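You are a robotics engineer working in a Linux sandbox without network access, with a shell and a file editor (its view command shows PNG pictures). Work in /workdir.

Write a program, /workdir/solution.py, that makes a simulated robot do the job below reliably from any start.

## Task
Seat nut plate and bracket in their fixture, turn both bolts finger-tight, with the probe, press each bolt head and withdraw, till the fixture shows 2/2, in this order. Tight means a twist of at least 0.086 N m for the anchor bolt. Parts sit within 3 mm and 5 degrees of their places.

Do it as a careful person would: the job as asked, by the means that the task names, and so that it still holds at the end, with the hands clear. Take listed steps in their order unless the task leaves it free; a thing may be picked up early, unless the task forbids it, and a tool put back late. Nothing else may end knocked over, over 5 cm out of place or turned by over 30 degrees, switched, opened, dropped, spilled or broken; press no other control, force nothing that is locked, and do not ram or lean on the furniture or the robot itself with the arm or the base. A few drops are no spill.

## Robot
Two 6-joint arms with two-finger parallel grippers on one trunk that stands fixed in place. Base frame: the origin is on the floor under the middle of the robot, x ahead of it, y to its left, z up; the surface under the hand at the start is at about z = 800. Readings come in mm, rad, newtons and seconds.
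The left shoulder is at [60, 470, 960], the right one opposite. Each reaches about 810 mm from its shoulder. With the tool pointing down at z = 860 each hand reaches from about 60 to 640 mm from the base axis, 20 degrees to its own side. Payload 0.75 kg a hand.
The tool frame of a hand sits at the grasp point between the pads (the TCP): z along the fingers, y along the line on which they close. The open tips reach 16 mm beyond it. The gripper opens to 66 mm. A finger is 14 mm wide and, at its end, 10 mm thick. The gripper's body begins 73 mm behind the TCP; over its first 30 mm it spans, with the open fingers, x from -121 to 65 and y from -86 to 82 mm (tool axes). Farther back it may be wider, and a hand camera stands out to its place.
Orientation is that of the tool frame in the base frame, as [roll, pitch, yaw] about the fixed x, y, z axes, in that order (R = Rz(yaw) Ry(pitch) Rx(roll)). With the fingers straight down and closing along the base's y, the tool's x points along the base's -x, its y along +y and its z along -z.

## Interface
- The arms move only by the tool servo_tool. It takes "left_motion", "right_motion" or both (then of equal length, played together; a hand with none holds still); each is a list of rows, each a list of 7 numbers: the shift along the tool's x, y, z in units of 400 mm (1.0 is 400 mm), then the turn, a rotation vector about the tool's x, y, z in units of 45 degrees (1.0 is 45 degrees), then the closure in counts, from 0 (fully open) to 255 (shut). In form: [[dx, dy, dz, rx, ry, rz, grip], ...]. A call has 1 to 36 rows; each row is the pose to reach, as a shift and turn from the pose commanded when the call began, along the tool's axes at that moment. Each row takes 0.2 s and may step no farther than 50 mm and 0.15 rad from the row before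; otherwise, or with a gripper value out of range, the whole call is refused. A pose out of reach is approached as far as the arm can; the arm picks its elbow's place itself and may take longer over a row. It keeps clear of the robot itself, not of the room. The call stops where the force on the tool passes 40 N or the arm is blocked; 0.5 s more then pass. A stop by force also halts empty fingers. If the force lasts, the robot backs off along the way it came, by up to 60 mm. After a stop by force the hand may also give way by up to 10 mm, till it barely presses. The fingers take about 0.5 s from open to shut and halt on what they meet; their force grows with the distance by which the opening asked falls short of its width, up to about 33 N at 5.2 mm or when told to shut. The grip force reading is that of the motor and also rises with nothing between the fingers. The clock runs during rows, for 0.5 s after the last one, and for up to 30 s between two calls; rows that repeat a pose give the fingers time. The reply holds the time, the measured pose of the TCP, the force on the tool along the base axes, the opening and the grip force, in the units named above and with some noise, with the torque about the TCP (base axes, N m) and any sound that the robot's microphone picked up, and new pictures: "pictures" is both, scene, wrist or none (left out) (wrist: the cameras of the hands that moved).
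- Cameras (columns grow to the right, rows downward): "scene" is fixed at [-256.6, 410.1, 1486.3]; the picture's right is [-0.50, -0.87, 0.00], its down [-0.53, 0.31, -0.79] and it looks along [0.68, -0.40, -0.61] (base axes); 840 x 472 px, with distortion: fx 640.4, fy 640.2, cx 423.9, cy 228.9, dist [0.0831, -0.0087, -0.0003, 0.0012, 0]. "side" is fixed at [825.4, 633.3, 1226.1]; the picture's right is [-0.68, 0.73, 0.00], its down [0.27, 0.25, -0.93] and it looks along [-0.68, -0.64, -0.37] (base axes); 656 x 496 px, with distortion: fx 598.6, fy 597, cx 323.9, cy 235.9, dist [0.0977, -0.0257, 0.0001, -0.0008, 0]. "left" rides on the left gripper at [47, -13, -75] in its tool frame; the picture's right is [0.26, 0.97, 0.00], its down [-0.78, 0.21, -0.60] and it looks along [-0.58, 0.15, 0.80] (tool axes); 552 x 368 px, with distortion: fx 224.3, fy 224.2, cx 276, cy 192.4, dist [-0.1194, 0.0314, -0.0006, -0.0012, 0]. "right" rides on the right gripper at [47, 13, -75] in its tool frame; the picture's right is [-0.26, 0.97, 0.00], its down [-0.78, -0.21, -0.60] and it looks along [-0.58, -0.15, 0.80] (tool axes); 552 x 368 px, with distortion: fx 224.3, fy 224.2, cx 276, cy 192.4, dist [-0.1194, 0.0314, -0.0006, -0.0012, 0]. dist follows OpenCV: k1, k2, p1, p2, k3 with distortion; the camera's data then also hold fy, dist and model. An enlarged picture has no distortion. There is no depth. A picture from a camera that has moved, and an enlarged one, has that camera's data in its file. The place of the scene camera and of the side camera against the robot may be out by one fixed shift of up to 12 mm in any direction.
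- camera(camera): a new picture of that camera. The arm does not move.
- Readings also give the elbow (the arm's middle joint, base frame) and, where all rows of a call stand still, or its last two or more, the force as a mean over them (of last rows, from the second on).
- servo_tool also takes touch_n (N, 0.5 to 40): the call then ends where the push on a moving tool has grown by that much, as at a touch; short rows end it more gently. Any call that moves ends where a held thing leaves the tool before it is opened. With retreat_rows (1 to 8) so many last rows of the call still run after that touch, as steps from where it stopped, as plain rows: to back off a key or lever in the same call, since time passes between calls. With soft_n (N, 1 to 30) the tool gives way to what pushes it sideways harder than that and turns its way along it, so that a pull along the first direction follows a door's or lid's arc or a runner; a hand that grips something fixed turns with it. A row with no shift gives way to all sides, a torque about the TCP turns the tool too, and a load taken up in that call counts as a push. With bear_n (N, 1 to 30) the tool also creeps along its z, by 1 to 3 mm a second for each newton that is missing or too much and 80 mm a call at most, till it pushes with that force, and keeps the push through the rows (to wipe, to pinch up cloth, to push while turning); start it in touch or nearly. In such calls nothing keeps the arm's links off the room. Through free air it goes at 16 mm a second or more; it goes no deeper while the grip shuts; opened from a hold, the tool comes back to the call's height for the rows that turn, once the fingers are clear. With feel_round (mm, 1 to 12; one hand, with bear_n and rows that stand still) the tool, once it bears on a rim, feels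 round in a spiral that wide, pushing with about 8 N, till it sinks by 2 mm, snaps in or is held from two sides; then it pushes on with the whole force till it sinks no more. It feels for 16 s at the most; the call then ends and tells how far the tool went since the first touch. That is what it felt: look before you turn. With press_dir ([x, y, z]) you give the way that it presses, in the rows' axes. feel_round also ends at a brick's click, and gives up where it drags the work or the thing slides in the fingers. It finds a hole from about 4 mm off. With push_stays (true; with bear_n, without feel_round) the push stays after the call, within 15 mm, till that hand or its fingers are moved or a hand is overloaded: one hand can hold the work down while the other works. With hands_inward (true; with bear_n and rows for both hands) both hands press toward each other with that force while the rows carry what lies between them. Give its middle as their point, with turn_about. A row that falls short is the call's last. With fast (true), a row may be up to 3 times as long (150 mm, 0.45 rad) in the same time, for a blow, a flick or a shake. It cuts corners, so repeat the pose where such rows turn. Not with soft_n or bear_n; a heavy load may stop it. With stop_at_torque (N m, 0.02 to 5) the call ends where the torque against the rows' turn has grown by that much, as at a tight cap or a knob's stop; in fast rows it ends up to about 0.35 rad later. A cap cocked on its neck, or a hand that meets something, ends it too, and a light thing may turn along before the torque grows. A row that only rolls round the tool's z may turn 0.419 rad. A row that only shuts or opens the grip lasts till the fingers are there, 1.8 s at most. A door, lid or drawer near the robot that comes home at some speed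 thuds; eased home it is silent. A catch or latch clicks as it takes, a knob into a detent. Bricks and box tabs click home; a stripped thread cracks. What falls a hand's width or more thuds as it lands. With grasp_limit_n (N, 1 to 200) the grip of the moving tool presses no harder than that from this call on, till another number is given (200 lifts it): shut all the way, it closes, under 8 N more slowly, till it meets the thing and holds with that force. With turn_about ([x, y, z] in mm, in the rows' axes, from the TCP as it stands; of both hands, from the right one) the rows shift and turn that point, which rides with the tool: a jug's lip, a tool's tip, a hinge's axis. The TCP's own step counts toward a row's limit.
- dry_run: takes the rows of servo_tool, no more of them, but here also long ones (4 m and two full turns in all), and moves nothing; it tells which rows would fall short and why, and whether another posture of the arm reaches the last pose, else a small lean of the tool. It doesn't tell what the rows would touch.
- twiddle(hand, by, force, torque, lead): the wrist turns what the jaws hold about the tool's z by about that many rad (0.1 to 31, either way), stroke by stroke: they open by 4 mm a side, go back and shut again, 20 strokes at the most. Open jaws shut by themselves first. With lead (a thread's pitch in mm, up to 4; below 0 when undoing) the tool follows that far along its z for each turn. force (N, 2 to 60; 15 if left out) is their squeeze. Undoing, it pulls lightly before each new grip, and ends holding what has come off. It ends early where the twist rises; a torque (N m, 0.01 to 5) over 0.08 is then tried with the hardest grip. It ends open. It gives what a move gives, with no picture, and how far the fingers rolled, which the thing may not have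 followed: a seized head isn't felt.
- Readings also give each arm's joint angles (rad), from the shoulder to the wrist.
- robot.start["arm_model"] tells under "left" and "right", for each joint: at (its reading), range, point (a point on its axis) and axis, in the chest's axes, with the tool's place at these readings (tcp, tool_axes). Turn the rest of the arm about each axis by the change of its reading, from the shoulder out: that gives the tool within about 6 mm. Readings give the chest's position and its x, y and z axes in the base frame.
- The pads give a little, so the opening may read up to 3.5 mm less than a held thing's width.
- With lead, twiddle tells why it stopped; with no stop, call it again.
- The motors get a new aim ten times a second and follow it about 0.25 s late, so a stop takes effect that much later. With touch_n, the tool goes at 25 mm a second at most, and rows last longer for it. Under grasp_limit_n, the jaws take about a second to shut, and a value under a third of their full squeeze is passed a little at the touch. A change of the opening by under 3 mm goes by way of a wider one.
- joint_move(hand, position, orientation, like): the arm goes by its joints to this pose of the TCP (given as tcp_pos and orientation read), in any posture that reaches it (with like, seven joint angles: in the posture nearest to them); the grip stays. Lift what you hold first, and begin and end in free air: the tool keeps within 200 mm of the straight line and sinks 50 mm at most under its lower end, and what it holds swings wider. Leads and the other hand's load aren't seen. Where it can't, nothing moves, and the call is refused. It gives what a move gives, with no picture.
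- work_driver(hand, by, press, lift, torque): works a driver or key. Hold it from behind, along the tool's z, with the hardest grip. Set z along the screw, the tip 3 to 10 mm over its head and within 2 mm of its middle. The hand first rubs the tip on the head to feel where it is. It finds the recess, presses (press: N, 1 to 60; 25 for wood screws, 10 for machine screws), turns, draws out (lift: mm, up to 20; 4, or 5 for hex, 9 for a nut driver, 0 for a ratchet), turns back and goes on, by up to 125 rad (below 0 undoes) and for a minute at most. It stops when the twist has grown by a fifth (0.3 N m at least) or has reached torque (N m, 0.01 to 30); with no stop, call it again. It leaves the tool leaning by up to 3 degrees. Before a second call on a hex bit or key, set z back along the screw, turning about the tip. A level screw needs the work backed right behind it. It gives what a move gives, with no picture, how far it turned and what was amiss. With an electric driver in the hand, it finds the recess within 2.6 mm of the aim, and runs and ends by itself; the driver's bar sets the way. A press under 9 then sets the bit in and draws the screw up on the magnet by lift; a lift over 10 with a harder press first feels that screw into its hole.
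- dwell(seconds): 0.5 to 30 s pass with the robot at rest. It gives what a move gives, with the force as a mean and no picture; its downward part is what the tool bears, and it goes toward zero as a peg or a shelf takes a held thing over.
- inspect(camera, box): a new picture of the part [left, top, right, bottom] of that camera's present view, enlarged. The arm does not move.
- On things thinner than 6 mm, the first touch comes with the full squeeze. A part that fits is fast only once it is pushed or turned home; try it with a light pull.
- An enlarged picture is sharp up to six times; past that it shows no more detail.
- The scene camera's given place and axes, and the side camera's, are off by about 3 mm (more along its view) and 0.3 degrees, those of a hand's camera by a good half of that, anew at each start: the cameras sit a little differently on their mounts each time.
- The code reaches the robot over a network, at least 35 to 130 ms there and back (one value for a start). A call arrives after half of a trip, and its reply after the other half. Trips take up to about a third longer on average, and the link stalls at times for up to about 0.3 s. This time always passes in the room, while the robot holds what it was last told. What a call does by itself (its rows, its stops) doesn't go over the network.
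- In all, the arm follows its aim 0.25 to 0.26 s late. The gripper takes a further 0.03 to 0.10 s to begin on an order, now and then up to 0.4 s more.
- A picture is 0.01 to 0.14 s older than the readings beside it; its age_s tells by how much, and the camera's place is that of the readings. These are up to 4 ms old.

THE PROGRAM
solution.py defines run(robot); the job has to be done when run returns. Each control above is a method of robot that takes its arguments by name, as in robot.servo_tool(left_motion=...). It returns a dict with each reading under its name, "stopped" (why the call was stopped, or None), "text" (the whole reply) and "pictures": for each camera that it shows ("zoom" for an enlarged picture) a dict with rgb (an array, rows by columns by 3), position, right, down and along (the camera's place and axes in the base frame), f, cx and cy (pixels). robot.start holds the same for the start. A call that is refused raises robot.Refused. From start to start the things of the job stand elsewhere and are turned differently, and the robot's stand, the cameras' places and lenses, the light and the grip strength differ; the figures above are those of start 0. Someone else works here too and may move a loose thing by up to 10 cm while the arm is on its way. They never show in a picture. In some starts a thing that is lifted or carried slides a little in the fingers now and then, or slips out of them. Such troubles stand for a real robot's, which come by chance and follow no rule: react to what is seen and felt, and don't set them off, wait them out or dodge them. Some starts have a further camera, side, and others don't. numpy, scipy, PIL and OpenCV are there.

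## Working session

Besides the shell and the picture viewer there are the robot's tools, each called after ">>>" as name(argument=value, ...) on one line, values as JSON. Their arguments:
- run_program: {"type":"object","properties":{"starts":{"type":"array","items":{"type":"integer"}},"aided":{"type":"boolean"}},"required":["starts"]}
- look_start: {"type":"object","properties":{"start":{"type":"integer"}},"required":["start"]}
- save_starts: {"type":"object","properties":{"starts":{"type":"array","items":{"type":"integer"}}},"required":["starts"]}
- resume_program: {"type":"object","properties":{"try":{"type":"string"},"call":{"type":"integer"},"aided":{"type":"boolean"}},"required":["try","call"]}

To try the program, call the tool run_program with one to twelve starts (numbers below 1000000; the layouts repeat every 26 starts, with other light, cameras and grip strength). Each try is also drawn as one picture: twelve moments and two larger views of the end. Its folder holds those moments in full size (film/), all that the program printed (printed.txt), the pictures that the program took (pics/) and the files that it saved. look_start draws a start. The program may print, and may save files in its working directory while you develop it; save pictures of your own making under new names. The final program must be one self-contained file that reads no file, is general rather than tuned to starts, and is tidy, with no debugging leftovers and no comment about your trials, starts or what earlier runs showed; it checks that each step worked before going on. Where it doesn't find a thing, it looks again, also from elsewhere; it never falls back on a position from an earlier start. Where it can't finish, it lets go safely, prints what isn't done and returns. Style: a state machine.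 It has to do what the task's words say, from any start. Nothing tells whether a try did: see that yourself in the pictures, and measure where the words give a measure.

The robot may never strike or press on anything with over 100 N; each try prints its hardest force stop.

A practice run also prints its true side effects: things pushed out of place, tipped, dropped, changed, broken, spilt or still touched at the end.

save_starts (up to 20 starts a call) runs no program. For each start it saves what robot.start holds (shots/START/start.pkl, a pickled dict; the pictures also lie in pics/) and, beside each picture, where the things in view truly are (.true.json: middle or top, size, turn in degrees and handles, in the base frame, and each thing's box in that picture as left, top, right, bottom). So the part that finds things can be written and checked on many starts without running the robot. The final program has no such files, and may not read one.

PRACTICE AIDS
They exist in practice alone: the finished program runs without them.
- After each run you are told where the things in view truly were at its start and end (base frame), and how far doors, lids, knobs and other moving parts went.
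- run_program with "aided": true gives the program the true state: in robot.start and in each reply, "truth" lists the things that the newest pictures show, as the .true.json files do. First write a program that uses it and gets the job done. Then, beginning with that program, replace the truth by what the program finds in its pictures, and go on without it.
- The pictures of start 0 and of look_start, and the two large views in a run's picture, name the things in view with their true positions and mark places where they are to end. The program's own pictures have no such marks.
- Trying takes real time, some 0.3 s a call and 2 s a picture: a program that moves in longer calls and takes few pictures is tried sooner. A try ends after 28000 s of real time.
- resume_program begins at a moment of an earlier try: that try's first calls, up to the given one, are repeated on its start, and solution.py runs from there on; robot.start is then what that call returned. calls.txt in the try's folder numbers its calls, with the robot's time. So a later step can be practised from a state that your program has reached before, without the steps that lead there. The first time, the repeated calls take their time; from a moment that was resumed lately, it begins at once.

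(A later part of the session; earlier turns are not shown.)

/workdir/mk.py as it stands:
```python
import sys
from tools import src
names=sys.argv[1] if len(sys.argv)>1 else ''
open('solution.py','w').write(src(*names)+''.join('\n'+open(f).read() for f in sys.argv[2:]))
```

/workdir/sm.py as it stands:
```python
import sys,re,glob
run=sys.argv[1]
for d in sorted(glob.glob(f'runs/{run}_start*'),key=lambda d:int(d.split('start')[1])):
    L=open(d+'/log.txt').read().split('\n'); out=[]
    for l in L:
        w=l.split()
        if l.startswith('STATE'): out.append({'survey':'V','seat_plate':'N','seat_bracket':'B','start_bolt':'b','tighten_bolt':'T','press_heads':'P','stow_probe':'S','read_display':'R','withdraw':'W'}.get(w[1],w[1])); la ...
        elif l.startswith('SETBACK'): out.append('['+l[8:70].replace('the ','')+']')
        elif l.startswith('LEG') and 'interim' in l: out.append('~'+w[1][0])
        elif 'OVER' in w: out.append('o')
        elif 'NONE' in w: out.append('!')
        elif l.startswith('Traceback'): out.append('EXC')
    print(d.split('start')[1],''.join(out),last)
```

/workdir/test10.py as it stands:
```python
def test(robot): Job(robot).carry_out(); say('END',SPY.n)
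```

>>> run_program(starts=[52,55,56,57,59,60,61,63,64,65,66,67], aided=true)

```text
start 52: the program ran to its end; ended at 1016 s after 367 calls; force stops 0; side effects: none; picture: runs/036_start52/film.png
truly, at the start (base frame, mm): nut plate middle [358.0, 317.0, 807.0], turned -150.0 degrees; anchor bracket middle [468.0, 298.0, 819.0], turned -97.0 degrees; anchor bolt middle [328.0, -121.0, 813.0], turned -2.0 degrees; anchor bolt middle [259.0, 26.0, 811.0], turned 131.0 degrees; probe middle [456.0, 145.0, 890.0], turned -64.0 degrees; bracket fixture middle [358.0, 140.0, 844.0], turned -90.0 degrees; bolt block middle [305.0, -50.0, 811.0], turned -90.0 degrees; left nest clamp middle [605.0, 381.0, 882.0], turned to 0.0 degrees (shut 0.0, open 100.0); alignment pin middle [545.0, 450.0, 827.0], turned -70.0 degrees; alignment pin middle [545.0, 485.0, 827.0], turned -90.0 degrees; flange bolt middle [545.0, 565.0, 826.0], turned -44.0 degrees; right nest clamp middle [605.0, -101.0, 882.0], turned to 0.0 degrees (shut 0.0, open 100.0); flange bolt middle [580.0, 565.0, 826.0], turned 25.0 degrees; shop rag middle [373.0, -292.0, 801.0]; right bench drawer middle [390.0, 100.0, 677.0], slid to 0.0 (shut 0.0, open 330.0); bolt tray middle [580.0, 610.0, 818.0], turned -90.0 degrees
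truly, at the end (base frame, mm): nut plate middle [340.0, 139.0, 819.0], turned 91.0 degrees; anchor bracket middle [347.0, 140.0, 845.0], turned -90.0 degrees; anchor bolt middle [328.0, -121.0, 813.0], turned -2.0 degrees; anchor bolt middle [288.0, 25.0, 811.0], turned 125.0 degrees; probe middle [325.0, 519.0, 890.0], turned -49.0 degrees; bracket fixture middle [358.0, 140.0, 844.0], turned -90.0 degrees; bolt block middle [305.0, -50.0, 811.0], turned -90.0 degrees; right bench drawer middle [390.0, 100.0, 677.0], slid to 0.0 (shut 0.0, open 330.0); seat pan middle [630.0, 140.0, 843.0], turned -90.0 degrees; right nest clamp middle [605.0, -101.0, 882.0], turned to 0.0 degrees (shut 0.0, open 100.0); shop rag middle [373.0, -292.0, 801.0]; left nest clamp middle [605.0, 381.0, 882.0], turned to 0.0 degrees (shut 0.0, open 100.0); alignment pin middle [545.0, 450.0, 827.0], turned -70.0 degrees
truly, parts that move: left nest clamp turns from 0 (shut) to 100 (open) degrees: 0 at the start, 0 to 0 on the way, 0 at the end; right nest clamp turns from 0 (shut) to 100 (open) degrees: 0 at the start, 0 to 0 on the way, 0 at the end; right bench drawer slides from 0 (shut) to 330 (open) mm: 0 at the start, 0 to 0 on the way, 0 at the end
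ABORT

start 55: the program ran to its end; ended at 912 s after 383 calls; force stops 0; side effects: none; picture: runs/036_start55/film.png
truly, at the start (base frame, mm): nut plate middle [260.0, 138.0, 807.0], turned 106.0 degrees; anchor bracket middle [338.0, 328.0, 819.0], turned 48.0 degrees; anchor bolt middle [443.0, -50.0, 813.0], turned 125.0 degrees; anchor bolt middle [263.0, -73.0, 813.0], turned 119.0 degrees; probe middle [472.0, 143.0, 890.0], turned 96.0 degrees; bracket fixture middle [358.0, 40.0, 844.0], turned -90.0 degrees; left nest clamp middle [605.0, 281.0, 882.0], turned to 0.0 degrees (shut 0.0, open 100.0); bolt block middle [305.0, -150.0, 811.0], turned -90.0 degrees; alignment pin middle [545.0, 350.0, 827.0], turned -70.0 degrees; alignment pin middle [545.0, 385.0, 827.0], turned -90.0 degrees; flange bolt middle [545.0, 465.0, 826.0], turned -44.0 degrees; flange bolt middle [580.0, 465.0, 826.0], turned 25.0 degrees; flange bolt middle [545.0, 510.0, 826.0], turned -67.0 degrees; flange bolt middle [580.0, 510.0, 826.0], turned 2.0 degrees; bolt tray middle [580.0, 510.0, 818.0], turned -90.0 degrees; flange bolt middle [615.0, 510.0, 826.0], turned 71.0 degrees
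truly, at the end (base frame, mm): nut plate middle [340.0, 40.0, 819.0], turned 89.0 degrees; anchor bracket middle [347.0, 40.0, 845.0], turned -90.0 degrees; anchor bolt middle [340.0, 70.0, 827.0], turned 82.0 degrees; anchor bolt middle [273.0, -163.0, 811.0], turned -42.0 degrees; probe middle [323.0, 421.0, 890.0], turned 120.0 degrees; bracket fixture middle [358.0, 40.0, 844.0], turned -90.0 degrees; shop rag middle [373.0, -392.0, 801.0]; flange bolt middle [545.0, 465.0, 826.0], turned -44.0 degrees; bolt block middle [305.0, -150.0, 811.0], turned -90.0 degrees; flange bolt middle [545.0, 510.0, 826.0], turned -67.0 degrees; alignment pin middle [545.0, 385.0, 827.0], turned -90.0 degrees; flange bolt middle [545.0, 555.0, 826.0], turned -90.0 degrees
truly, parts that move: left nest clamp turns from 0 (shut) to 100 (open) degrees: 0 at the start, 0 to 0 on the way, 0 at the end; right nest clamp turns from 0 (shut) to 100 (open) degrees: 0 at the start, 0 to 0 on the way, 0 at the end; right bench drawer slides from 0 (shut) to 330 (open) mm: 0 at the start, 0 to 0 on the way, 0 at the end
ABORT

start 56: the program ran to its end; ended at 973 s after 471 calls; force stops 0; side effects: none; picture: runs/036_start56/film.png
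truly, at the start (base frame, mm): nut plate middle [286.0, 319.0, 807.0], turned -140.0 degrees; anchor bracket middle [422.0, 347.0, 819.0], turned -121.0 degrees; anchor bolt middle [349.0, -42.0, 813.0], turned 124.0 degrees; anchor bolt middle [249.0, -2.0, 813.0], turned 80.0 degrees; probe middle [465.0, -19.0, 890.0], turned -140.0 degrees; bracket fixture middle [358.0, 90.0, 844.0], turned -90.0 degrees; bolt block middle [305.0, -100.0, 811.0], turned -90.0 degrees; right nest clamp middle [605.0, -151.0, 882.0], turned to 0.0 degrees (shut 0.0, open 100.0); right bench drawer middle [390.0, 50.0, 677.0], slid to 0.0 (shut 0.0, open 330.0); left nest clamp middle [605.0, 331.0, 882.0], turned to 0.0 degrees (shut 0.0, open 100.0); shop rag middle [373.0, -342.0, 801.0]; seat pan middle [630.0, 90.0, 843.0], turned -90.0 degrees; alignment pin middle [545.0, 400.0, 827.0], turned -70.0 degrees
truly, at the end (base frame, mm): nut plate middle [340.0, 90.0, 819.0], turned 91.0 degrees; anchor bracket middle [422.0, 347.0, 819.0], turned -121.0 degrees; anchor bolt middle [349.0, -42.0, 813.0], turned 124.0 degrees; anchor bolt middle [249.0, -2.0, 813.0], turned 80.0 degrees; probe middle [465.0, -19.0, 890.0], turned -140.0 degrees; bracket fixture middle [358.0, 90.0, 844.0], turned -90.0 degrees; shop rag middle [373.0, -342.0, 801.0]; alignment pin middle [545.0, 435.0, 827.0], turned -90.0 degrees; alignment pin middle [545.0, 400.0, 827.0], turned -70.0 degrees; flange bolt middle [580.0, 560.0, 826.0], turned 2.0 degrees; left nest clamp middle [605.0, 331.0, 882.0], turned to 0.0 degrees (shut 0.0, open 100.0); bolt tray middle [580.0, 560.0, 818.0], turned -90.0 degrees; flange bolt middle [615.0, 605.0, 826.0], turned 48.0 degrees
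truly, parts that move: right nest clamp turns from 0 (shut) to 100 (open) degrees: 0 at the start, 0 to 0 on the way, 0 at the end; right bench drawer slides from 0 (shut) to 330 (open) mm: 0 at the start, 0 to 0 on the way, 0 at the end; left nest clamp turns from 0 (shut) to 100 (open) degrees: 0 at the start, 0 to 0 on the way, 0 at the end
Not done: nut plate seated, bracket seated, bolts tight, heads pressed and 2/2 shown, probe put away

start 57: the program ran to its end; ended at 1725 s after 757 calls; force stops 0; side effects: none; picture: runs/036_start57/film.png
truly, at the start (base frame, mm): nut plate middle [281.0, 253.0, 807.0], turned 145.0 degrees; anchor bracket middle [403.0, 257.0, 819.0], turned -110.0 degrees; anchor bolt middle [363.0, -206.0, 813.0], turned -82.0 degrees; anchor bolt middle [298.0, -229.0, 813.0], turned -167.0 degrees; probe middle [273.0, 60.0, 890.0], turned -43.0 degrees; bracket fixture middle [358.0, 40.0, 844.0], turned -90.0 degrees; bolt block middle [305.0, -150.0, 811.0], turned -90.0 degrees; left nest clamp middle [605.0, 281.0, 882.0], turned to 0.0 degrees (shut 0.0, open 100.0); alignment pin middle [545.0, 350.0, 827.0], turned -70.0 degrees; seat pan middle [630.0, 40.0, 843.0], turned -90.0 degrees; right nest clamp middle [605.0, -201.0, 882.0], turned to 0.0 degrees (shut 0.0, open 100.0); right bench drawer middle [390.0, 0.0, 677.0], slid to 0.0 (shut 0.0, open 330.0); alignment pin middle [545.0, 385.0, 827.0], turned -90.0 degrees; shop rag middle [373.0, -392.0, 801.0]
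truly, at the end (base frame, mm): nut plate middle [340.0, 40.0, 819.0], turned 90.0 degrees; anchor bracket middle [347.0, 40.0, 845.0], turned -90.0 degrees; anchor bolt middle [340.0, 10.0, 827.0], turned -82.0 degrees; anchor bolt middle [340.0, 70.0, 827.0], turned 135.0 degrees; probe middle [417.0, -150.0, 942.0], turned 137.0 degrees; bracket fixture middle [358.0, 40.0, 844.0], turned -90.0 degrees; bolt block middle [305.0, -150.0, 811.0], turned -90.0 degrees; right nest clamp middle [605.0, -201.0, 882.0], turned to 0.0 degrees (shut 0.0, open 100.0); shop rag middle [373.0, -392.0, 801.0]; seat pan middle [630.0, 40.0, 843.0], turned -90.0 degrees; battery pack middle [700.0, -330.0, 826.0], turned -90.0 degrees; battery charger middle [660.0, -440.0, 823.0], turned -90.0 degrees
truly, parts that move: left nest clamp turns from 0 (shut) to 100 (open) degrees: 0 at the start, 0 to 0 on the way, 0 at the end; right nest clamp turns from 0 (shut) to 100 (open) degrees: 0 at the start, 0 to 0 on the way, 0 at the end; right bench drawer slides from 0 (shut) to 330 (open) mm: 0 at the start, 0 to 0 on the way, 0 at the end; test bolt turns from 0 (shut) to 790 (open) degrees: 0 at the start, 0 to 0 on the way, 0 at the end
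ABORT

start 59: the program ran to its end; ended at 1116 s after 561 calls; force stops 0; side effects: none; picture: runs/036_start59/film.png
truly, at the start (base frame, mm): nut plate middle [290.0, 150.0, 807.0], turned -119.0 degrees; anchor bracket middle [425.0, 177.0, 819.0], turned -80.0 degrees; anchor bolt middle [460.0, -270.0, 813.0], turned -118.0 degrees; anchor bolt middle [470.0, -161.0, 813.0], turned 127.0 degrees; probe middle [474.0, -98.0, 890.0], turned 59.0 degrees; bracket fixture middle [358.0, -60.0, 844.0], turned -90.0 degrees; bolt block middle [305.0, -250.0, 811.0], turned -90.0 degrees; left nest clamp middle [605.0, 181.0, 882.0], turned to 0.0 degrees (shut 0.0, open 100.0); alignment pin middle [545.0, 250.0, 827.0], turned -70.0 degrees; right bench drawer middle [390.0, -100.0, 677.0], slid to 0.0 (shut 0.0, open 330.0); alignment pin middle [545.0, 285.0, 827.0], turned -90.0 degrees; right nest clamp middle [605.0, -301.0, 882.0], turned to 0.0 degrees (shut 0.0, open 100.0); seat pan middle [629.0, -60.0, 843.0], turned -90.0 degrees
truly, at the end (base frame, mm): nut plate middle [339.0, -61.0, 819.0], turned -90.0 degrees; anchor bracket middle [347.0, -60.0, 845.0], turned -90.0 degrees; anchor bolt middle [339.0, -91.0, 827.0], turned 119.0 degrees; anchor bolt middle [339.0, -31.0, 827.0], turned 10.0 degrees; probe middle [416.0, -249.0, 898.0], turned 52.0 degrees; bracket fixture middle [358.0, -60.0, 844.0], turned -90.0 degrees; shop rag middle [373.0, -492.0, 801.0]; bolt block middle [305.0, -250.0, 811.0], turned -90.0 degrees; flange bolt middle [545.0, 455.0, 826.0], turned -90.0 degrees; flange bolt middle [545.0, 410.0, 826.0], turned -67.0 degrees; flange bolt middle [545.0, 365.0, 826.0], turned -44.0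 degrees; flange bolt middle [580.0, 455.0, 826.0], turned -21.0 degrees; direction switch middle [614.0, 690.0, 1075.0], slid to 0.0 (shut 0.0, open 12.0); flange bolt middle [580.0, 410.0, 826.0], turned 2.0 degrees; test bolt middle [600.0, 575.0, 856.0], turned to 0.0 degrees (shut 0.0, open 790.0); bolt tray middle [580.0, 410.0, 818.0], turned -90.0 degrees
truly, parts that move: left nest clamp turns from 0 (shut) to 100 (open) degrees: 0 at the start, 0 to 0 on the way, 0 at the end; right bench drawer slides from 0 (shut) to 330 (open) mm: 0 at the start, 0 to 0 on the way, 0 at the end; right nest clamp turns from 0 (shut) to 100 (open) degrees: 0 at the start, 0 to 0 on the way, 0 at the end; direction switch slides from 0 (shut) to 12 (open) mm: 0 at the start, 0 to 0 on the way, 0 at the end; test bolt turns from 0 (shut) to 790 (open) degrees: 0 at the start, 0 to 0 on the way, 0 at the end
The job is done.

start 60: the program ran to its end; ended at 1698 s after 810 calls; force stops 0; side effects: none; picture: runs/036_start60/film.png
truly, at the start (base frame, mm): nut plate middle [464.0, 53.0, 807.0], turned -68.0 degrees; anchor bracket middle [439.0, 385.0, 819.0], turned -122.0 degrees; anchor bolt middle [347.0, -28.0, 813.0], turned 18.0 degrees; anchor bolt middle [311.0, -172.0, 813.0], turned 66.0 degrees; probe middle [365.0, -121.0, 890.0], turned 139.0 degrees; bracket fixture middle [358.0, 140.0, 844.0], turned -90.0 degrees; bolt block middle [305.0, -50.0, 811.0], turned -90.0 degrees; shop rag middle [373.0, -292.0, 801.0]; right nest clamp middle [605.0, -101.0, 882.0], turned to 0.0 degrees (shut 0.0, open 100.0); seat pan middle [630.0, 140.0, 843.0], turned -90.0 degrees; right bench drawer middle [390.0, 100.0, 677.0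], slid to 0.0 (shut 0.0, open 330.0); left nest clamp middle [605.0, 381.0, 882.0], turned to 0.0 degrees (shut 0.0, open 100.0); alignment pin middle [545.0, 450.0, 827.0], turned -70.0 degrees; battery pack middle [700.0, -230.0, 826.0], turned -90.0 degrees
truly, at the end (base frame, mm): nut plate middle [340.0, 140.0, 819.0], turned -90.0 degrees; anchor bracket middle [347.0, 140.0, 845.0], turned -90.0 degrees; anchor bolt middle [340.0, 170.0, 827.0], turned -165.0 degrees; anchor bolt middle [340.0, 110.0, 827.0], turned 31.0 degrees; probe middle [415.0, -50.0, 898.0], turned 147.0 degrees; bracket fixture middle [358.0, 140.0, 844.0], turned -90.0 degrees; shop rag middle [373.0, -292.0, 801.0]; alignment pin middle [545.0, 485.0, 827.0], turned -90.0 degrees; alignment pin middle [545.0, 450.0, 827.0], turned -70.0 degrees; flange bolt middle [545.0, 565.0, 826.0], turned -44.0 degrees; left nest clamp middle [605.0, 381.0, 882.0], turned to 0.0 degrees (shut 0.0, open 100.0); flange bolt middle [545.0, 610.0, 826.0], turned -67.0 degrees; flange bolt middle [580.0, 565.0, 826.0], turned 25.0 degrees; flange bolt middle [545.0, 655.0, 826.0], turned -90.0 degrees; flange bolt middle [580.0, 610.0, 826.0], turned 2.0 degrees; bolt tray middle [580.0, 610.0, 818.0], turned -90.0 degrees
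truly, parts that move: right nest clamp turns from 0 (shut) to 100 (open) degrees: 0 at the start, 0 to 0 on the way, 0 at the end; right bench drawer slides from 0 (shut) to 330 (open) mm: 0 at the start, 0 to 0 on the way, 0 at the end; left nest clamp turns from 0 (shut) to 100 (open) degrees: 0 at the start, 0 to 0 on the way, 0 at the end
The job is done.

start 61: the program ran to its end; ended at 1034 s after 520 calls; force stops 0; side effects: none; picture: runs/036_start61/film.png
truly, at the start (base frame, mm): nut plate middle [268.0, 202.0, 807.0], turned -83.0 degrees; anchor bracket middle [430.0, 368.0, 819.0], turned -103.0 degrees; anchor bolt middle [474.0, 122.0, 813.0], turned -17.0 degrees; anchor bolt middle [366.0, -65.0, 813.0], turned 150.0 degrees; probe middle [305.0, -189.0, 890.0], turned 141.0 degrees; bracket fixture middle [358.0, 90.0, 844.0], turned -90.0 degrees; bolt block middle [305.0, -100.0, 811.0], turned -90.0 degrees; left nest clamp middle [605.0, 331.0, 882.0], turned to 0.0 degrees (shut 0.0, open 100.0); alignment pin middle [545.0, 400.0, 827.0], turned -70.0 degrees; alignment pin middle [545.0, 435.0, 827.0], turned -90.0 degrees; right nest clamp middle [605.0, -151.0, 882.0], turned to 0.0 degrees (shut 0.0, open 100.0); shop rag middle [373.0, -342.0, 801.0]; seat pan middle [630.0, 90.0, 843.0], turned -90.0 degrees; flange bolt middle [545.0, 515.0, 826.0], turned -44.0 degrees; flange bolt middle [580.0, 515.0, 826.0], turned 25.0 degrees; right bench drawer middle [390.0, 50.0, 677.0], slid to 0.0 (shut 0.0, open 330.0)
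truly, at the end (base frame, mm): nut plate middle [339.0, 90.0, 819.0], turned -90.0 degrees; anchor bracket middle [430.0, 368.0, 819.0], turned -103.0 degrees; anchor bolt middle [474.0, 122.0, 813.0], turned -17.0 degrees; anchor bolt middle [366.0, -65.0, 813.0], turned 150.0 degrees; probe middle [305.0, -189.0, 890.0], turned 141.0 degrees; bracket fixture middle [358.0, 90.0, 844.0], turned -90.0 degrees; shop rag middle [373.0, -342.0, 801.0]; flange bolt middle [545.0, 515.0, 826.0], turned -44.0 degrees; alignment pin middle [545.0, 435.0, 827.0], turned -90.0 degrees; alignment pin middle [545.0, 400.0, 827.0], turned -70.0 degrees; flange bolt middle [580.0, 515.0, 826.0], turned 25.0 degrees; flange bolt middle [580.0, 560.0, 826.0], turned 2.0 degrees; left nest clamp middle [605.0, 331.0, 882.0], turned to 0.0 degrees (shut 0.0, open 100.0); bolt tray middle [580.0, 560.0, 818.0], turned -90.0 degrees; flange bolt middle [580.0, 605.0, 826.0], turned -21.0 degrees; flange bolt middle [615.0, 605.0, 826.0], turned 48.0 degrees
truly, parts that move: left nest clamp turns from 0 (shut) to 100 (open) degrees: 0 at the start, 0 to 0 on the way, 0 at the end; right nest clamp turns from 0 (shut) to 100 (open) degrees: 0 at the start, 0 to 0 on the way, 0 at the end; right bench drawer slides from 0 (shut) to 330 (open) mm: 0 at the start, 0 to 0 on the way, 0 at the end
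Not done: nut plate seated, bracket seated, bolts tight, heads pressed and 2/2 shown, probe put away

start 63: the program ran to its end; ended at 1367 s after 716 calls; force stops 0; side effects: none; picture: runs/036_start63/film.png
truly, at the start (base frame, mm): nut plate middle [255.0, 17.0, 807.0], turned 107.0 degrees; anchor bracket middle [398.0, 307.0, 819.0], turned -83.0 degrees; anchor bolt middle [445.0, -277.0, 813.0], turned -70.0 degrees; anchor bolt middle [292.0, -317.0, 813.0], turned -22.0 degrees; probe middle [458.0, 94.0, 890.0], turned -78.0 degrees; bracket fixture middle [358.0, -10.0, 844.0], turned -90.0 degrees; bolt block middle [305.0, -200.0, 811.0], turned -90.0 degrees; left nest clamp middle [605.0, 231.0, 882.0], turned to 0.0 degrees (shut 0.0, open 100.0); alignment pin middle [545.0, 300.0, 827.0], turned -70.0 degrees; alignment pin middle [545.0, 335.0, 827.0], turned -90.0 degrees; seat pan middle [629.0, -10.0, 843.0], turned -90.0 degrees; right bench drawer middle [390.0, -50.0, 677.0], slid to 0.0 (shut 0.0, open 330.0); right nest clamp middle [605.0, -251.0, 882.0], turned to 0.0 degrees (shut 0.0, open 100.0); flange bolt middle [545.0, 415.0, 826.0], turned -44.0 degrees; flange bolt middle [580.0, 415.0, 826.0], turned 25.0 degrees; shop rag middle [373.0, -442.0, 801.0]
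truly, at the end (base frame, mm): nut plate middle [340.0, -10.0, 819.0], turned 90.0 degrees; anchor bracket middle [347.0, -10.0, 845.0], turned -90.0 degrees; anchor bolt middle [340.0, 20.0, 827.0], turned -103.0 degrees; anchor bolt middle [340.0, -40.0, 827.0], turned -20.0 degrees; probe middle [414.0, -200.0, 898.0], turned -155.0 degrees; bracket fixture middle [358.0, -10.0, 844.0], turned -90.0 degrees; shop rag middle [373.0, -442.0, 801.0]; flange bolt middle [545.0, 460.0, 826.0], turned -67.0 degrees; flange bolt middle [545.0, 505.0, 826.0], turned -90.0 degrees; flange bolt middle [545.0, 415.0, 826.0], turned -44.0 degrees; flange bolt middle [580.0, 460.0, 826.0], turned 2.0 degrees; flange bolt middle [580.0, 505.0, 826.0], turned -21.0 degrees; flange bolt middle [580.0, 415.0, 826.0], turned 25.0 degrees; bolt block middle [305.0, -200.0, 811.0], turned -90.0 degrees; alignment pin middle [545.0, 335.0, 827.0], turned -90.0 degrees; bolt tray middle [580.0, 460.0, 818.0], turned -90.0 degrees
truly, parts that move: left nest clamp turns from 0 (shut) to 100 (open) degrees: 0 at the start, 0 to 0 on the way, 0 at the end; right bench drawer slides from 0 (shut) to 330 (open) mm: 0 at the start, 0 to 0 on the way, 0 at the end; right nest clamp turns from 0 (shut) to 100 (open) degrees: 0 at the start, 0 to 0 on the way, 0 at the end
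The job is done.

start 64: the program ran to its end; ended at 1139 s after 591 calls; force stops 0; side effects: none; picture: runs/036_start64/film.png
truly, at the start (base frame, mm): nut plate middle [306.0, 177.0, 807.0], turned 41.0 degrees; anchor bracket middle [419.0, 253.0, 819.0], turned 83.0 degrees; anchor bolt middle [258.0, -123.0, 813.0], turned 134.0 degrees; anchor bolt middle [319.0, -304.0, 813.0], turned 45.0 degrees; probe middle [379.0, -309.0, 890.0], turned 23.0 degrees; bracket fixture middle [358.0, -10.0, 844.0], turned -90.0 degrees; bolt block middle [305.0, -200.0, 811.0], turned -90.0 degrees; shop rag middle [373.0, -442.0, 801.0]; right nest clamp middle [605.0, -251.0, 882.0], turned to 0.0 degrees (shut 0.0, open 100.0); left nest clamp middle [605.0, 231.0, 882.0], turned to 0.0 degrees (shut 0.0, open 100.0); right bench drawer middle [390.0, -50.0, 677.0], slid to 0.0 (shut 0.0, open 330.0); alignment pin middle [545.0, 300.0, 827.0], turned -70.0 degrees; seat pan middle [629.0, -10.0, 843.0], turned -90.0 degrees; alignment pin middle [545.0, 335.0, 827.0], turned -90.0 degrees
truly, at the end (base frame, mm): nut plate middle [340.0, -10.0, 819.0], turned 90.0 degrees; anchor bracket middle [347.0, -10.0, 845.0], turned -90.0 degrees; anchor bolt middle [340.0, 20.0, 827.0], turned 119.0 degrees; anchor bolt middle [340.0, -40.0, 827.0], turned 77.0 degrees; probe middle [417.0, -200.0, 898.0], turned 34.0 degrees; bracket fixture middle [358.0, -10.0, 844.0], turned -90.0 degrees; shop rag middle [373.0, -442.0, 801.0]; flange bolt middle [545.0, 460.0, 826.0], turned -67.0 degrees; flange bolt middle [545.0, 415.0, 826.0], turned -44.0 degrees; flange bolt middle [580.0, 460.0, 826.0], turned 2.0 degrees; flange bolt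 middle [580.0, 505.0, 826.0], turned -21.0 degrees; bolt block middle [305.0, -200.0, 811.0], turned -90.0 degrees; flange bolt middle [580.0, 415.0, 826.0], turned 25.0 degrees; alignment pin middle [545.0, 335.0, 827.0], turned -90.0 degrees; bolt tray middle [580.0, 460.0, 818.0], turned -90.0 degrees; alignment pin middle [545.0, 300.0, 827.0], turned -70.0 degrees
truly, parts that move: right nest clamp turns from 0 (shut) to 100 (open) degrees: 0 at the start, 0 to 0 on the way, 0 at the end; left nest clamp turns from 0 (shut) to 100 (open) degrees: 0 at the start, 0 to 0 on the way, 0 at the end; right bench drawer slides from 0 (shut) to 330 (open) mm: 0 at the start, 0 to 0 on the way, 0 at the end
The job is done.

start 65: the program ran to its end; ended at 1582 s after 741 calls; force stops 0; side effects: none; picture: runs/036_start65/film.png
truly, at the start (base frame, mm): nut plate middle [415.0, 304.0, 807.0], turned 72.0 degrees; anchor bracket middle [518.0, 231.0, 819.0], turned -94.0 degrees; anchor bolt middle [531.0, -104.0, 813.0], turned -48.0 degrees; anchor bolt middle [440.0, 140.0, 813.0], turned 109.0 degrees; probe middle [488.0, -281.0, 890.0], turned 40.0 degrees; bracket fixture middle [458.0, -10.0, 844.0], turned -90.0 degrees; bolt block middle [405.0, -200.0, 811.0], turned -90.0 degrees; right bench drawer middle [490.0, -50.0, 677.0], slid to 0.0 (shut 0.0, open 330.0); shop rag middle [473.0, -442.0, 801.0]; left nest clamp middle [705.0, 231.0, 882.0], turned to 0.0 degrees (shut 0.0, open 100.0); alignment pin middle [645.0, 300.0, 827.0], turned -70.0 degrees; right nest clamp middle [705.0, -251.0, 882.0], turned to 0.0 degrees (shut 0.0, open 100.0); alignment pin middle [645.0, 335.0, 827.0], turned -90.0 degrees
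truly, at the end (base frame, mm): nut plate middle [440.0, -10.0, 819.0], turned 90.0 degrees; anchor bracket middle [447.0, -10.0, 845.0], turned -90.0 degrees; anchor bolt middle [440.0, -40.0, 827.0], turned -95.0 degrees; anchor bolt middle [440.0, 20.0, 827.0], turned -120.0 degrees; probe middle [516.0, -198.0, 942.0], turned 91.0 degrees; bracket fixture middle [458.0, -10.0, 844.0], turned -90.0 degrees; bolt block middle [405.0, -200.0, 811.0], turned -90.0 degrees; right nest clamp middle [705.0, -251.0, 882.0], turned to 0.0 degrees (shut 0.0, open 100.0); shop rag middle [473.0, -442.0, 801.0]; seat pan middle [729.0, -10.0, 843.0], turned -90.0 degrees; right bench drawer middle [490.0, -50.0, 677.0], slid to 0.0 (shut 0.0, open 330.0); battery pack middle [800.0, -380.0, 826.0], turned -90.0 degrees; battery charger middle [760.0, -490.0, 823.0], turned -90.0 degrees; flange bolt middle [645.0, 460.0, 826.0], turned -67.0 degrees; flange bolt middle [645.0, 415.0, 826.0], turned -44.0 degrees
truly, parts that move: right bench drawer slides from 0 (shut) to 330 (open) mm: 0 at the start, 0 to 0 on the way, 0 at the end; left nest clamp turns from 0 (shut) to 100 (open) degrees: 0 at the start, 0 to 0 on the way, 0 at the end; right nest clamp turns from 0 (shut) to 100 (open) degrees: 0 at the start, 0 to 0 on the way, 0 at the end
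ABORT

start 66: the program ran to its end; ended at 1352 s after 699 calls; force stops 0; side effects: none; picture: runs/036_start66/film.png
truly, at the start (base frame, mm): nut plate middle [308.0, 349.0, 807.0], turned -112.0 degrees; anchor bracket middle [417.0, 396.0, 819.0], turned 107.0 degrees; anchor bolt middle [253.0, 160.0, 813.0], turned 20.0 degrees; anchor bolt middle [452.0, 4.0, 813.0], turned -130.0 degrees; probe middle [465.0, 63.0, 890.0], turned -162.0 degrees; bracket fixture middle [358.0, 140.0, 844.0], turned -90.0 degrees; shop rag middle [373.0, -292.0, 801.0]; battery charger plug middle [740.0, -380.0, 940.0], turned -90.0 degrees; battery charger middle [660.0, -340.0, 823.0], turned -90.0 degrees; left nest clamp middle [605.0, 381.0, 882.0], turned to 0.0 degrees (shut 0.0, open 100.0); alignment pin middle [545.0, 450.0, 827.0], turned -70.0 degrees; battery charger cord middle [710.0, -375.0, 828.0]; alignment pin middle [545.0, 485.0, 827.0], turned -90.0 degrees; flange bolt middle [545.0, 565.0, 826.0], turned -44.0 degrees; flange bolt middle [545.0, 610.0, 826.0], turned -67.0 degrees; flange bolt middle [580.0, 565.0, 826.0], turned 25.0 degrees
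truly, at the end (base frame, mm): nut plate middle [340.0, 140.0, 819.0], turned -91.0 degrees; anchor bracket middle [347.0, 140.0, 845.0], turned -90.0 degrees; anchor bolt middle [340.0, 170.0, 827.0], turned 25.0 degrees; anchor bolt middle [340.0, 110.0, 827.0], turned 149.0 degrees; probe middle [417.0, -50.0, 898.0], turned -162.0 degrees; bracket fixture middle [358.0, 140.0, 844.0], turned -90.0 degrees; shop rag middle [373.0, -292.0, 801.0]; alignment pin middle [545.0, 485.0, 827.0], turned -90.0 degrees; alignment pin middle [545.0, 450.0, 827.0], turned -70.0 degrees; flange bolt middle [545.0, 565.0, 826.0], turned -44.0 degrees; flange bolt middle [545.0, 610.0, 826.0], turned -67.0 degrees; left nest clamp middle [605.0, 381.0, 882.0], turned to 0.0 degrees (shut 0.0, open 100.0); flange bolt middle [580.0, 565.0, 826.0], turned 25.0 degrees; flange bolt middle [545.0, 655.0, 826.0], turned -90.0 degrees; flange bolt middle [580.0, 610.0, 826.0], turned 2.0 degrees; bolt tray middle [580.0, 610.0, 818.0], turned -90.0 degrees
truly, parts that move: left nest clamp turns from 0 (shut) to 100 (open) degrees: 0 at the start, 0 to 0 on the way, 0 at the end; right nest clamp turns from 0 (shut) to 100 (open) degrees: 0 at the start, 0 to 0 on the way, 0 at the end; right bench drawer slides from 0 (shut) to 330 (open) mm: 0 at the start, 0 to 0 on the way, 0 at the end
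The job is done.

start 67: the program ran to its end; ended at 1303 s after 639 calls; force stops 0; side effects: none; picture: runs/036_start67/film.png
truly, at the start (base frame, mm): nut plate middle [467.0, 163.0, 807.0], turned 1.0 degrees; anchor bracket middle [431.0, -1.0, 819.0], turned 124.0 degrees; anchor bolt middle [359.0, -304.0, 813.0], turned 170.0 degrees; anchor bolt middle [501.0, -173.0, 813.0], turned 24.0 degrees; probe middle [496.0, -262.0, 890.0], turned -19.0 degrees; bracket fixture middle [357.0, -160.0, 844.0], turned -90.0 degrees; bolt block middle [305.0, -350.0, 811.0], turned -90.0 degrees; left nest clamp middle [605.0, 81.0, 882.0], turned to 0.0 degrees (shut 0.0, open 100.0); alignment pin middle [545.0, 150.0, 827.0], turned -70.0 degrees; alignment pin middle [545.0, 185.0, 827.0], turned -90.0 degrees; right nest clamp middle [605.0, -401.0, 882.0], turned to 0.0 degrees (shut 0.0, open 100.0); flange bolt middle [545.0, 265.0, 826.0], turned -44.0 degrees; flange bolt middle [580.0, 265.0, 826.0], turned 25.0 degrees; flange bolt middle [545.0, 310.0, 826.0], turned -67.0 degrees
truly, at the end (base frame, mm): nut plate middle [340.0, -160.0, 819.0], turned 90.0 degrees; anchor bracket middle [347.0, -160.0, 845.0], turned -90.0 degrees; anchor bolt middle [340.0, -190.0, 827.0], turned -174.0 degrees; anchor bolt middle [340.0, -130.0, 827.0], turned 22.0 degrees; probe middle [416.0, -349.0, 898.0], turned -27.0 degrees; bracket fixture middle [357.0, -160.0, 844.0], turned -90.0 degrees; bolt block middle [305.0, -350.0, 811.0], turned -90.0 degrees; shop rag middle [373.0, -592.0, 801.0]; direction switch middle [614.0, 590.0, 1075.0], slid to 0.0 (shut 0.0, open 12.0); battery pack middle [620.0, 620.0, 1119.0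], turned -90.0 degrees; cordless nutrunner middle [620.0, 620.0, 953.0], turned -90.0 degrees; right nest clamp middle [605.0, -401.0, 882.0], turned to 0.0 degrees (shut 0.0, open 100.0); flange bolt middle [545.0, 355.0, 826.0], turned -90.0 degrees; test bolt middle [600.0, 475.0, 856.0], turned to 0.0 degrees (shut 0.0, open 790.0); nutrunner trigger middle [647.0, 620.0, 1013.0], slid to -0.0 (shut 0.0, open 6.0); flange bolt middle [545.0, 310.0, 826.0], turned -67.0 degrees
truly, parts that move: left nest clamp turns from 0 (shut) to 100 (open) degrees: 0 at the start, 0 to 0 on the way, 0 at the end; right nest clamp turns from 0 (shut) to 100 (open) degrees: 0 at the start, 0 to 0 on the way, 0 at the end; direction switch slides from 0 (shut) to 12 (open) mm: 0 at the start, 0 to 0 on the way, 0 at the end; test bolt turns from 0 (shut) to 790 (open) degrees: 0 at the start, 0 to 0 on the way, 0 at the end; nutrunner trigger slides from 0 (shut) to 6 (open) mm: -0 at the start, -0 to -0 on the way, -0 at the end; right bench drawer slides from 0 (shut) to 330 (open) mm: 0 at the start, 0 to 0 on the way, 0 at the end
The job is done.
```

```bash
cd /workdir; ls; python sm.py 036 | head -150
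```

```text
an1.py
an2.py
dev.py
dimfit.py
dimview.py
ed.py
grid.py
hy.py
hy2.py
m1.py
m10.py
m2.py
m3.py
m4.py
m5.py
m6.py
m7.py
m8.py
m9.py
mk.py
mkstate.py
mont.py
pics
pivtest.py
plantest.py
prog.py
pt2.py
pt3.py
pt4.py
pt5.py
reach.py
runs
scantest.py
shots
sm.py
solution.py
src
src_035
start0
state.py
summ.py
t1.py
t2.py
t3.py
t4.py
t5.py
test1.py
test10.py
test2.py
test3.py
test4.py
test5.py
test6.py
test7.py
test8.py
test9.py
tools.py
v
52 VNNB~pBb[second bolt is not where it was]b~s[left arm stopped in row 4 (left hand): held thing left]b[there is no way to grip second bolt]b[there is no way to grip second bolt]b[there is no way to grip second bolt]b[there is no way to grip second bolt]b[there is no way to grip second bolt] ['363', '44']
55 VNNBBbo[first bolt has tipped in fingers]b[first bolt has swung in fingers]b[right arm stopped in row 4 (right hand): held thing le]bTb[second bolt is not where it was]b~p[there is no way to grip second bolt]b[there is no way to grip second bolt]b[there is no way to grip second bolt] ['379', '36']
56 VNNNNNNN[nut plate has left hand]N[left arm stopped in row 2 (left hand): held thing left]NNlet_goW ['470', '37']
57 VNNB~pBbobTbobTPS![probe does not go down]S[probe does not go down]S[probe does not go down]S[probe does not go down]S![probe does not go down]S[probe does not go down]S[probe does not go down] ['736', '54']
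59 VNNBBbobTbobTPSSRW ['560', '41']
60 VNNNNNNNBBbobTb[fingers missed second bolt]bobTPSSRW ['809', '55']
61 VNNNNNNNNNNlet_goW ['519', '39']
63 VNNBBbobTbobTPS!~p[probe does not go down]S[probe does not go down]S[probe does not go down]SSRW ['715', '45']
64 VNNBBBboobTbooobTPSSRW ['590', '43']
65 VN[left arm stopped in row 17 (left hand): held thing lef]NNBBb~f~f[fingers missed first bolt]bobTbobTPS[probe does not go down]S[probe does not go down]S[probe does not go down]S[probe does not go down]S[probe does not go down] ['711', '50']
66 VNNNBBbobTbobTPS![probe does not go down]SSRW ['698', '45']
67 VN~nNB[bracket is not where it was]B~bBb~pobTbobTPS[probe does not go down]SSRW ['638', '47']
```

```bash
cd /workdir; wc -l src/*.py prog.py test10.py mk.py sm.py
```

```text
    87 src/a_geometry.py
   113 src/b_shapes.py
    97 src/c_models.py
   222 src/d_view.py
    49 src/e_linkage.py
    75 src/f_belief.py
   216 src/g_arm.py
    59 src/h_eyes.py
   183 src/i_bench.py
   323 src/j_planner.py
   281 src/k_scout.py
   220 src/l_hands.py
   279 src/m_job.py
   106 prog.py
     1 test10.py
     4 mk.py
    13 sm.py
  2328 total
```

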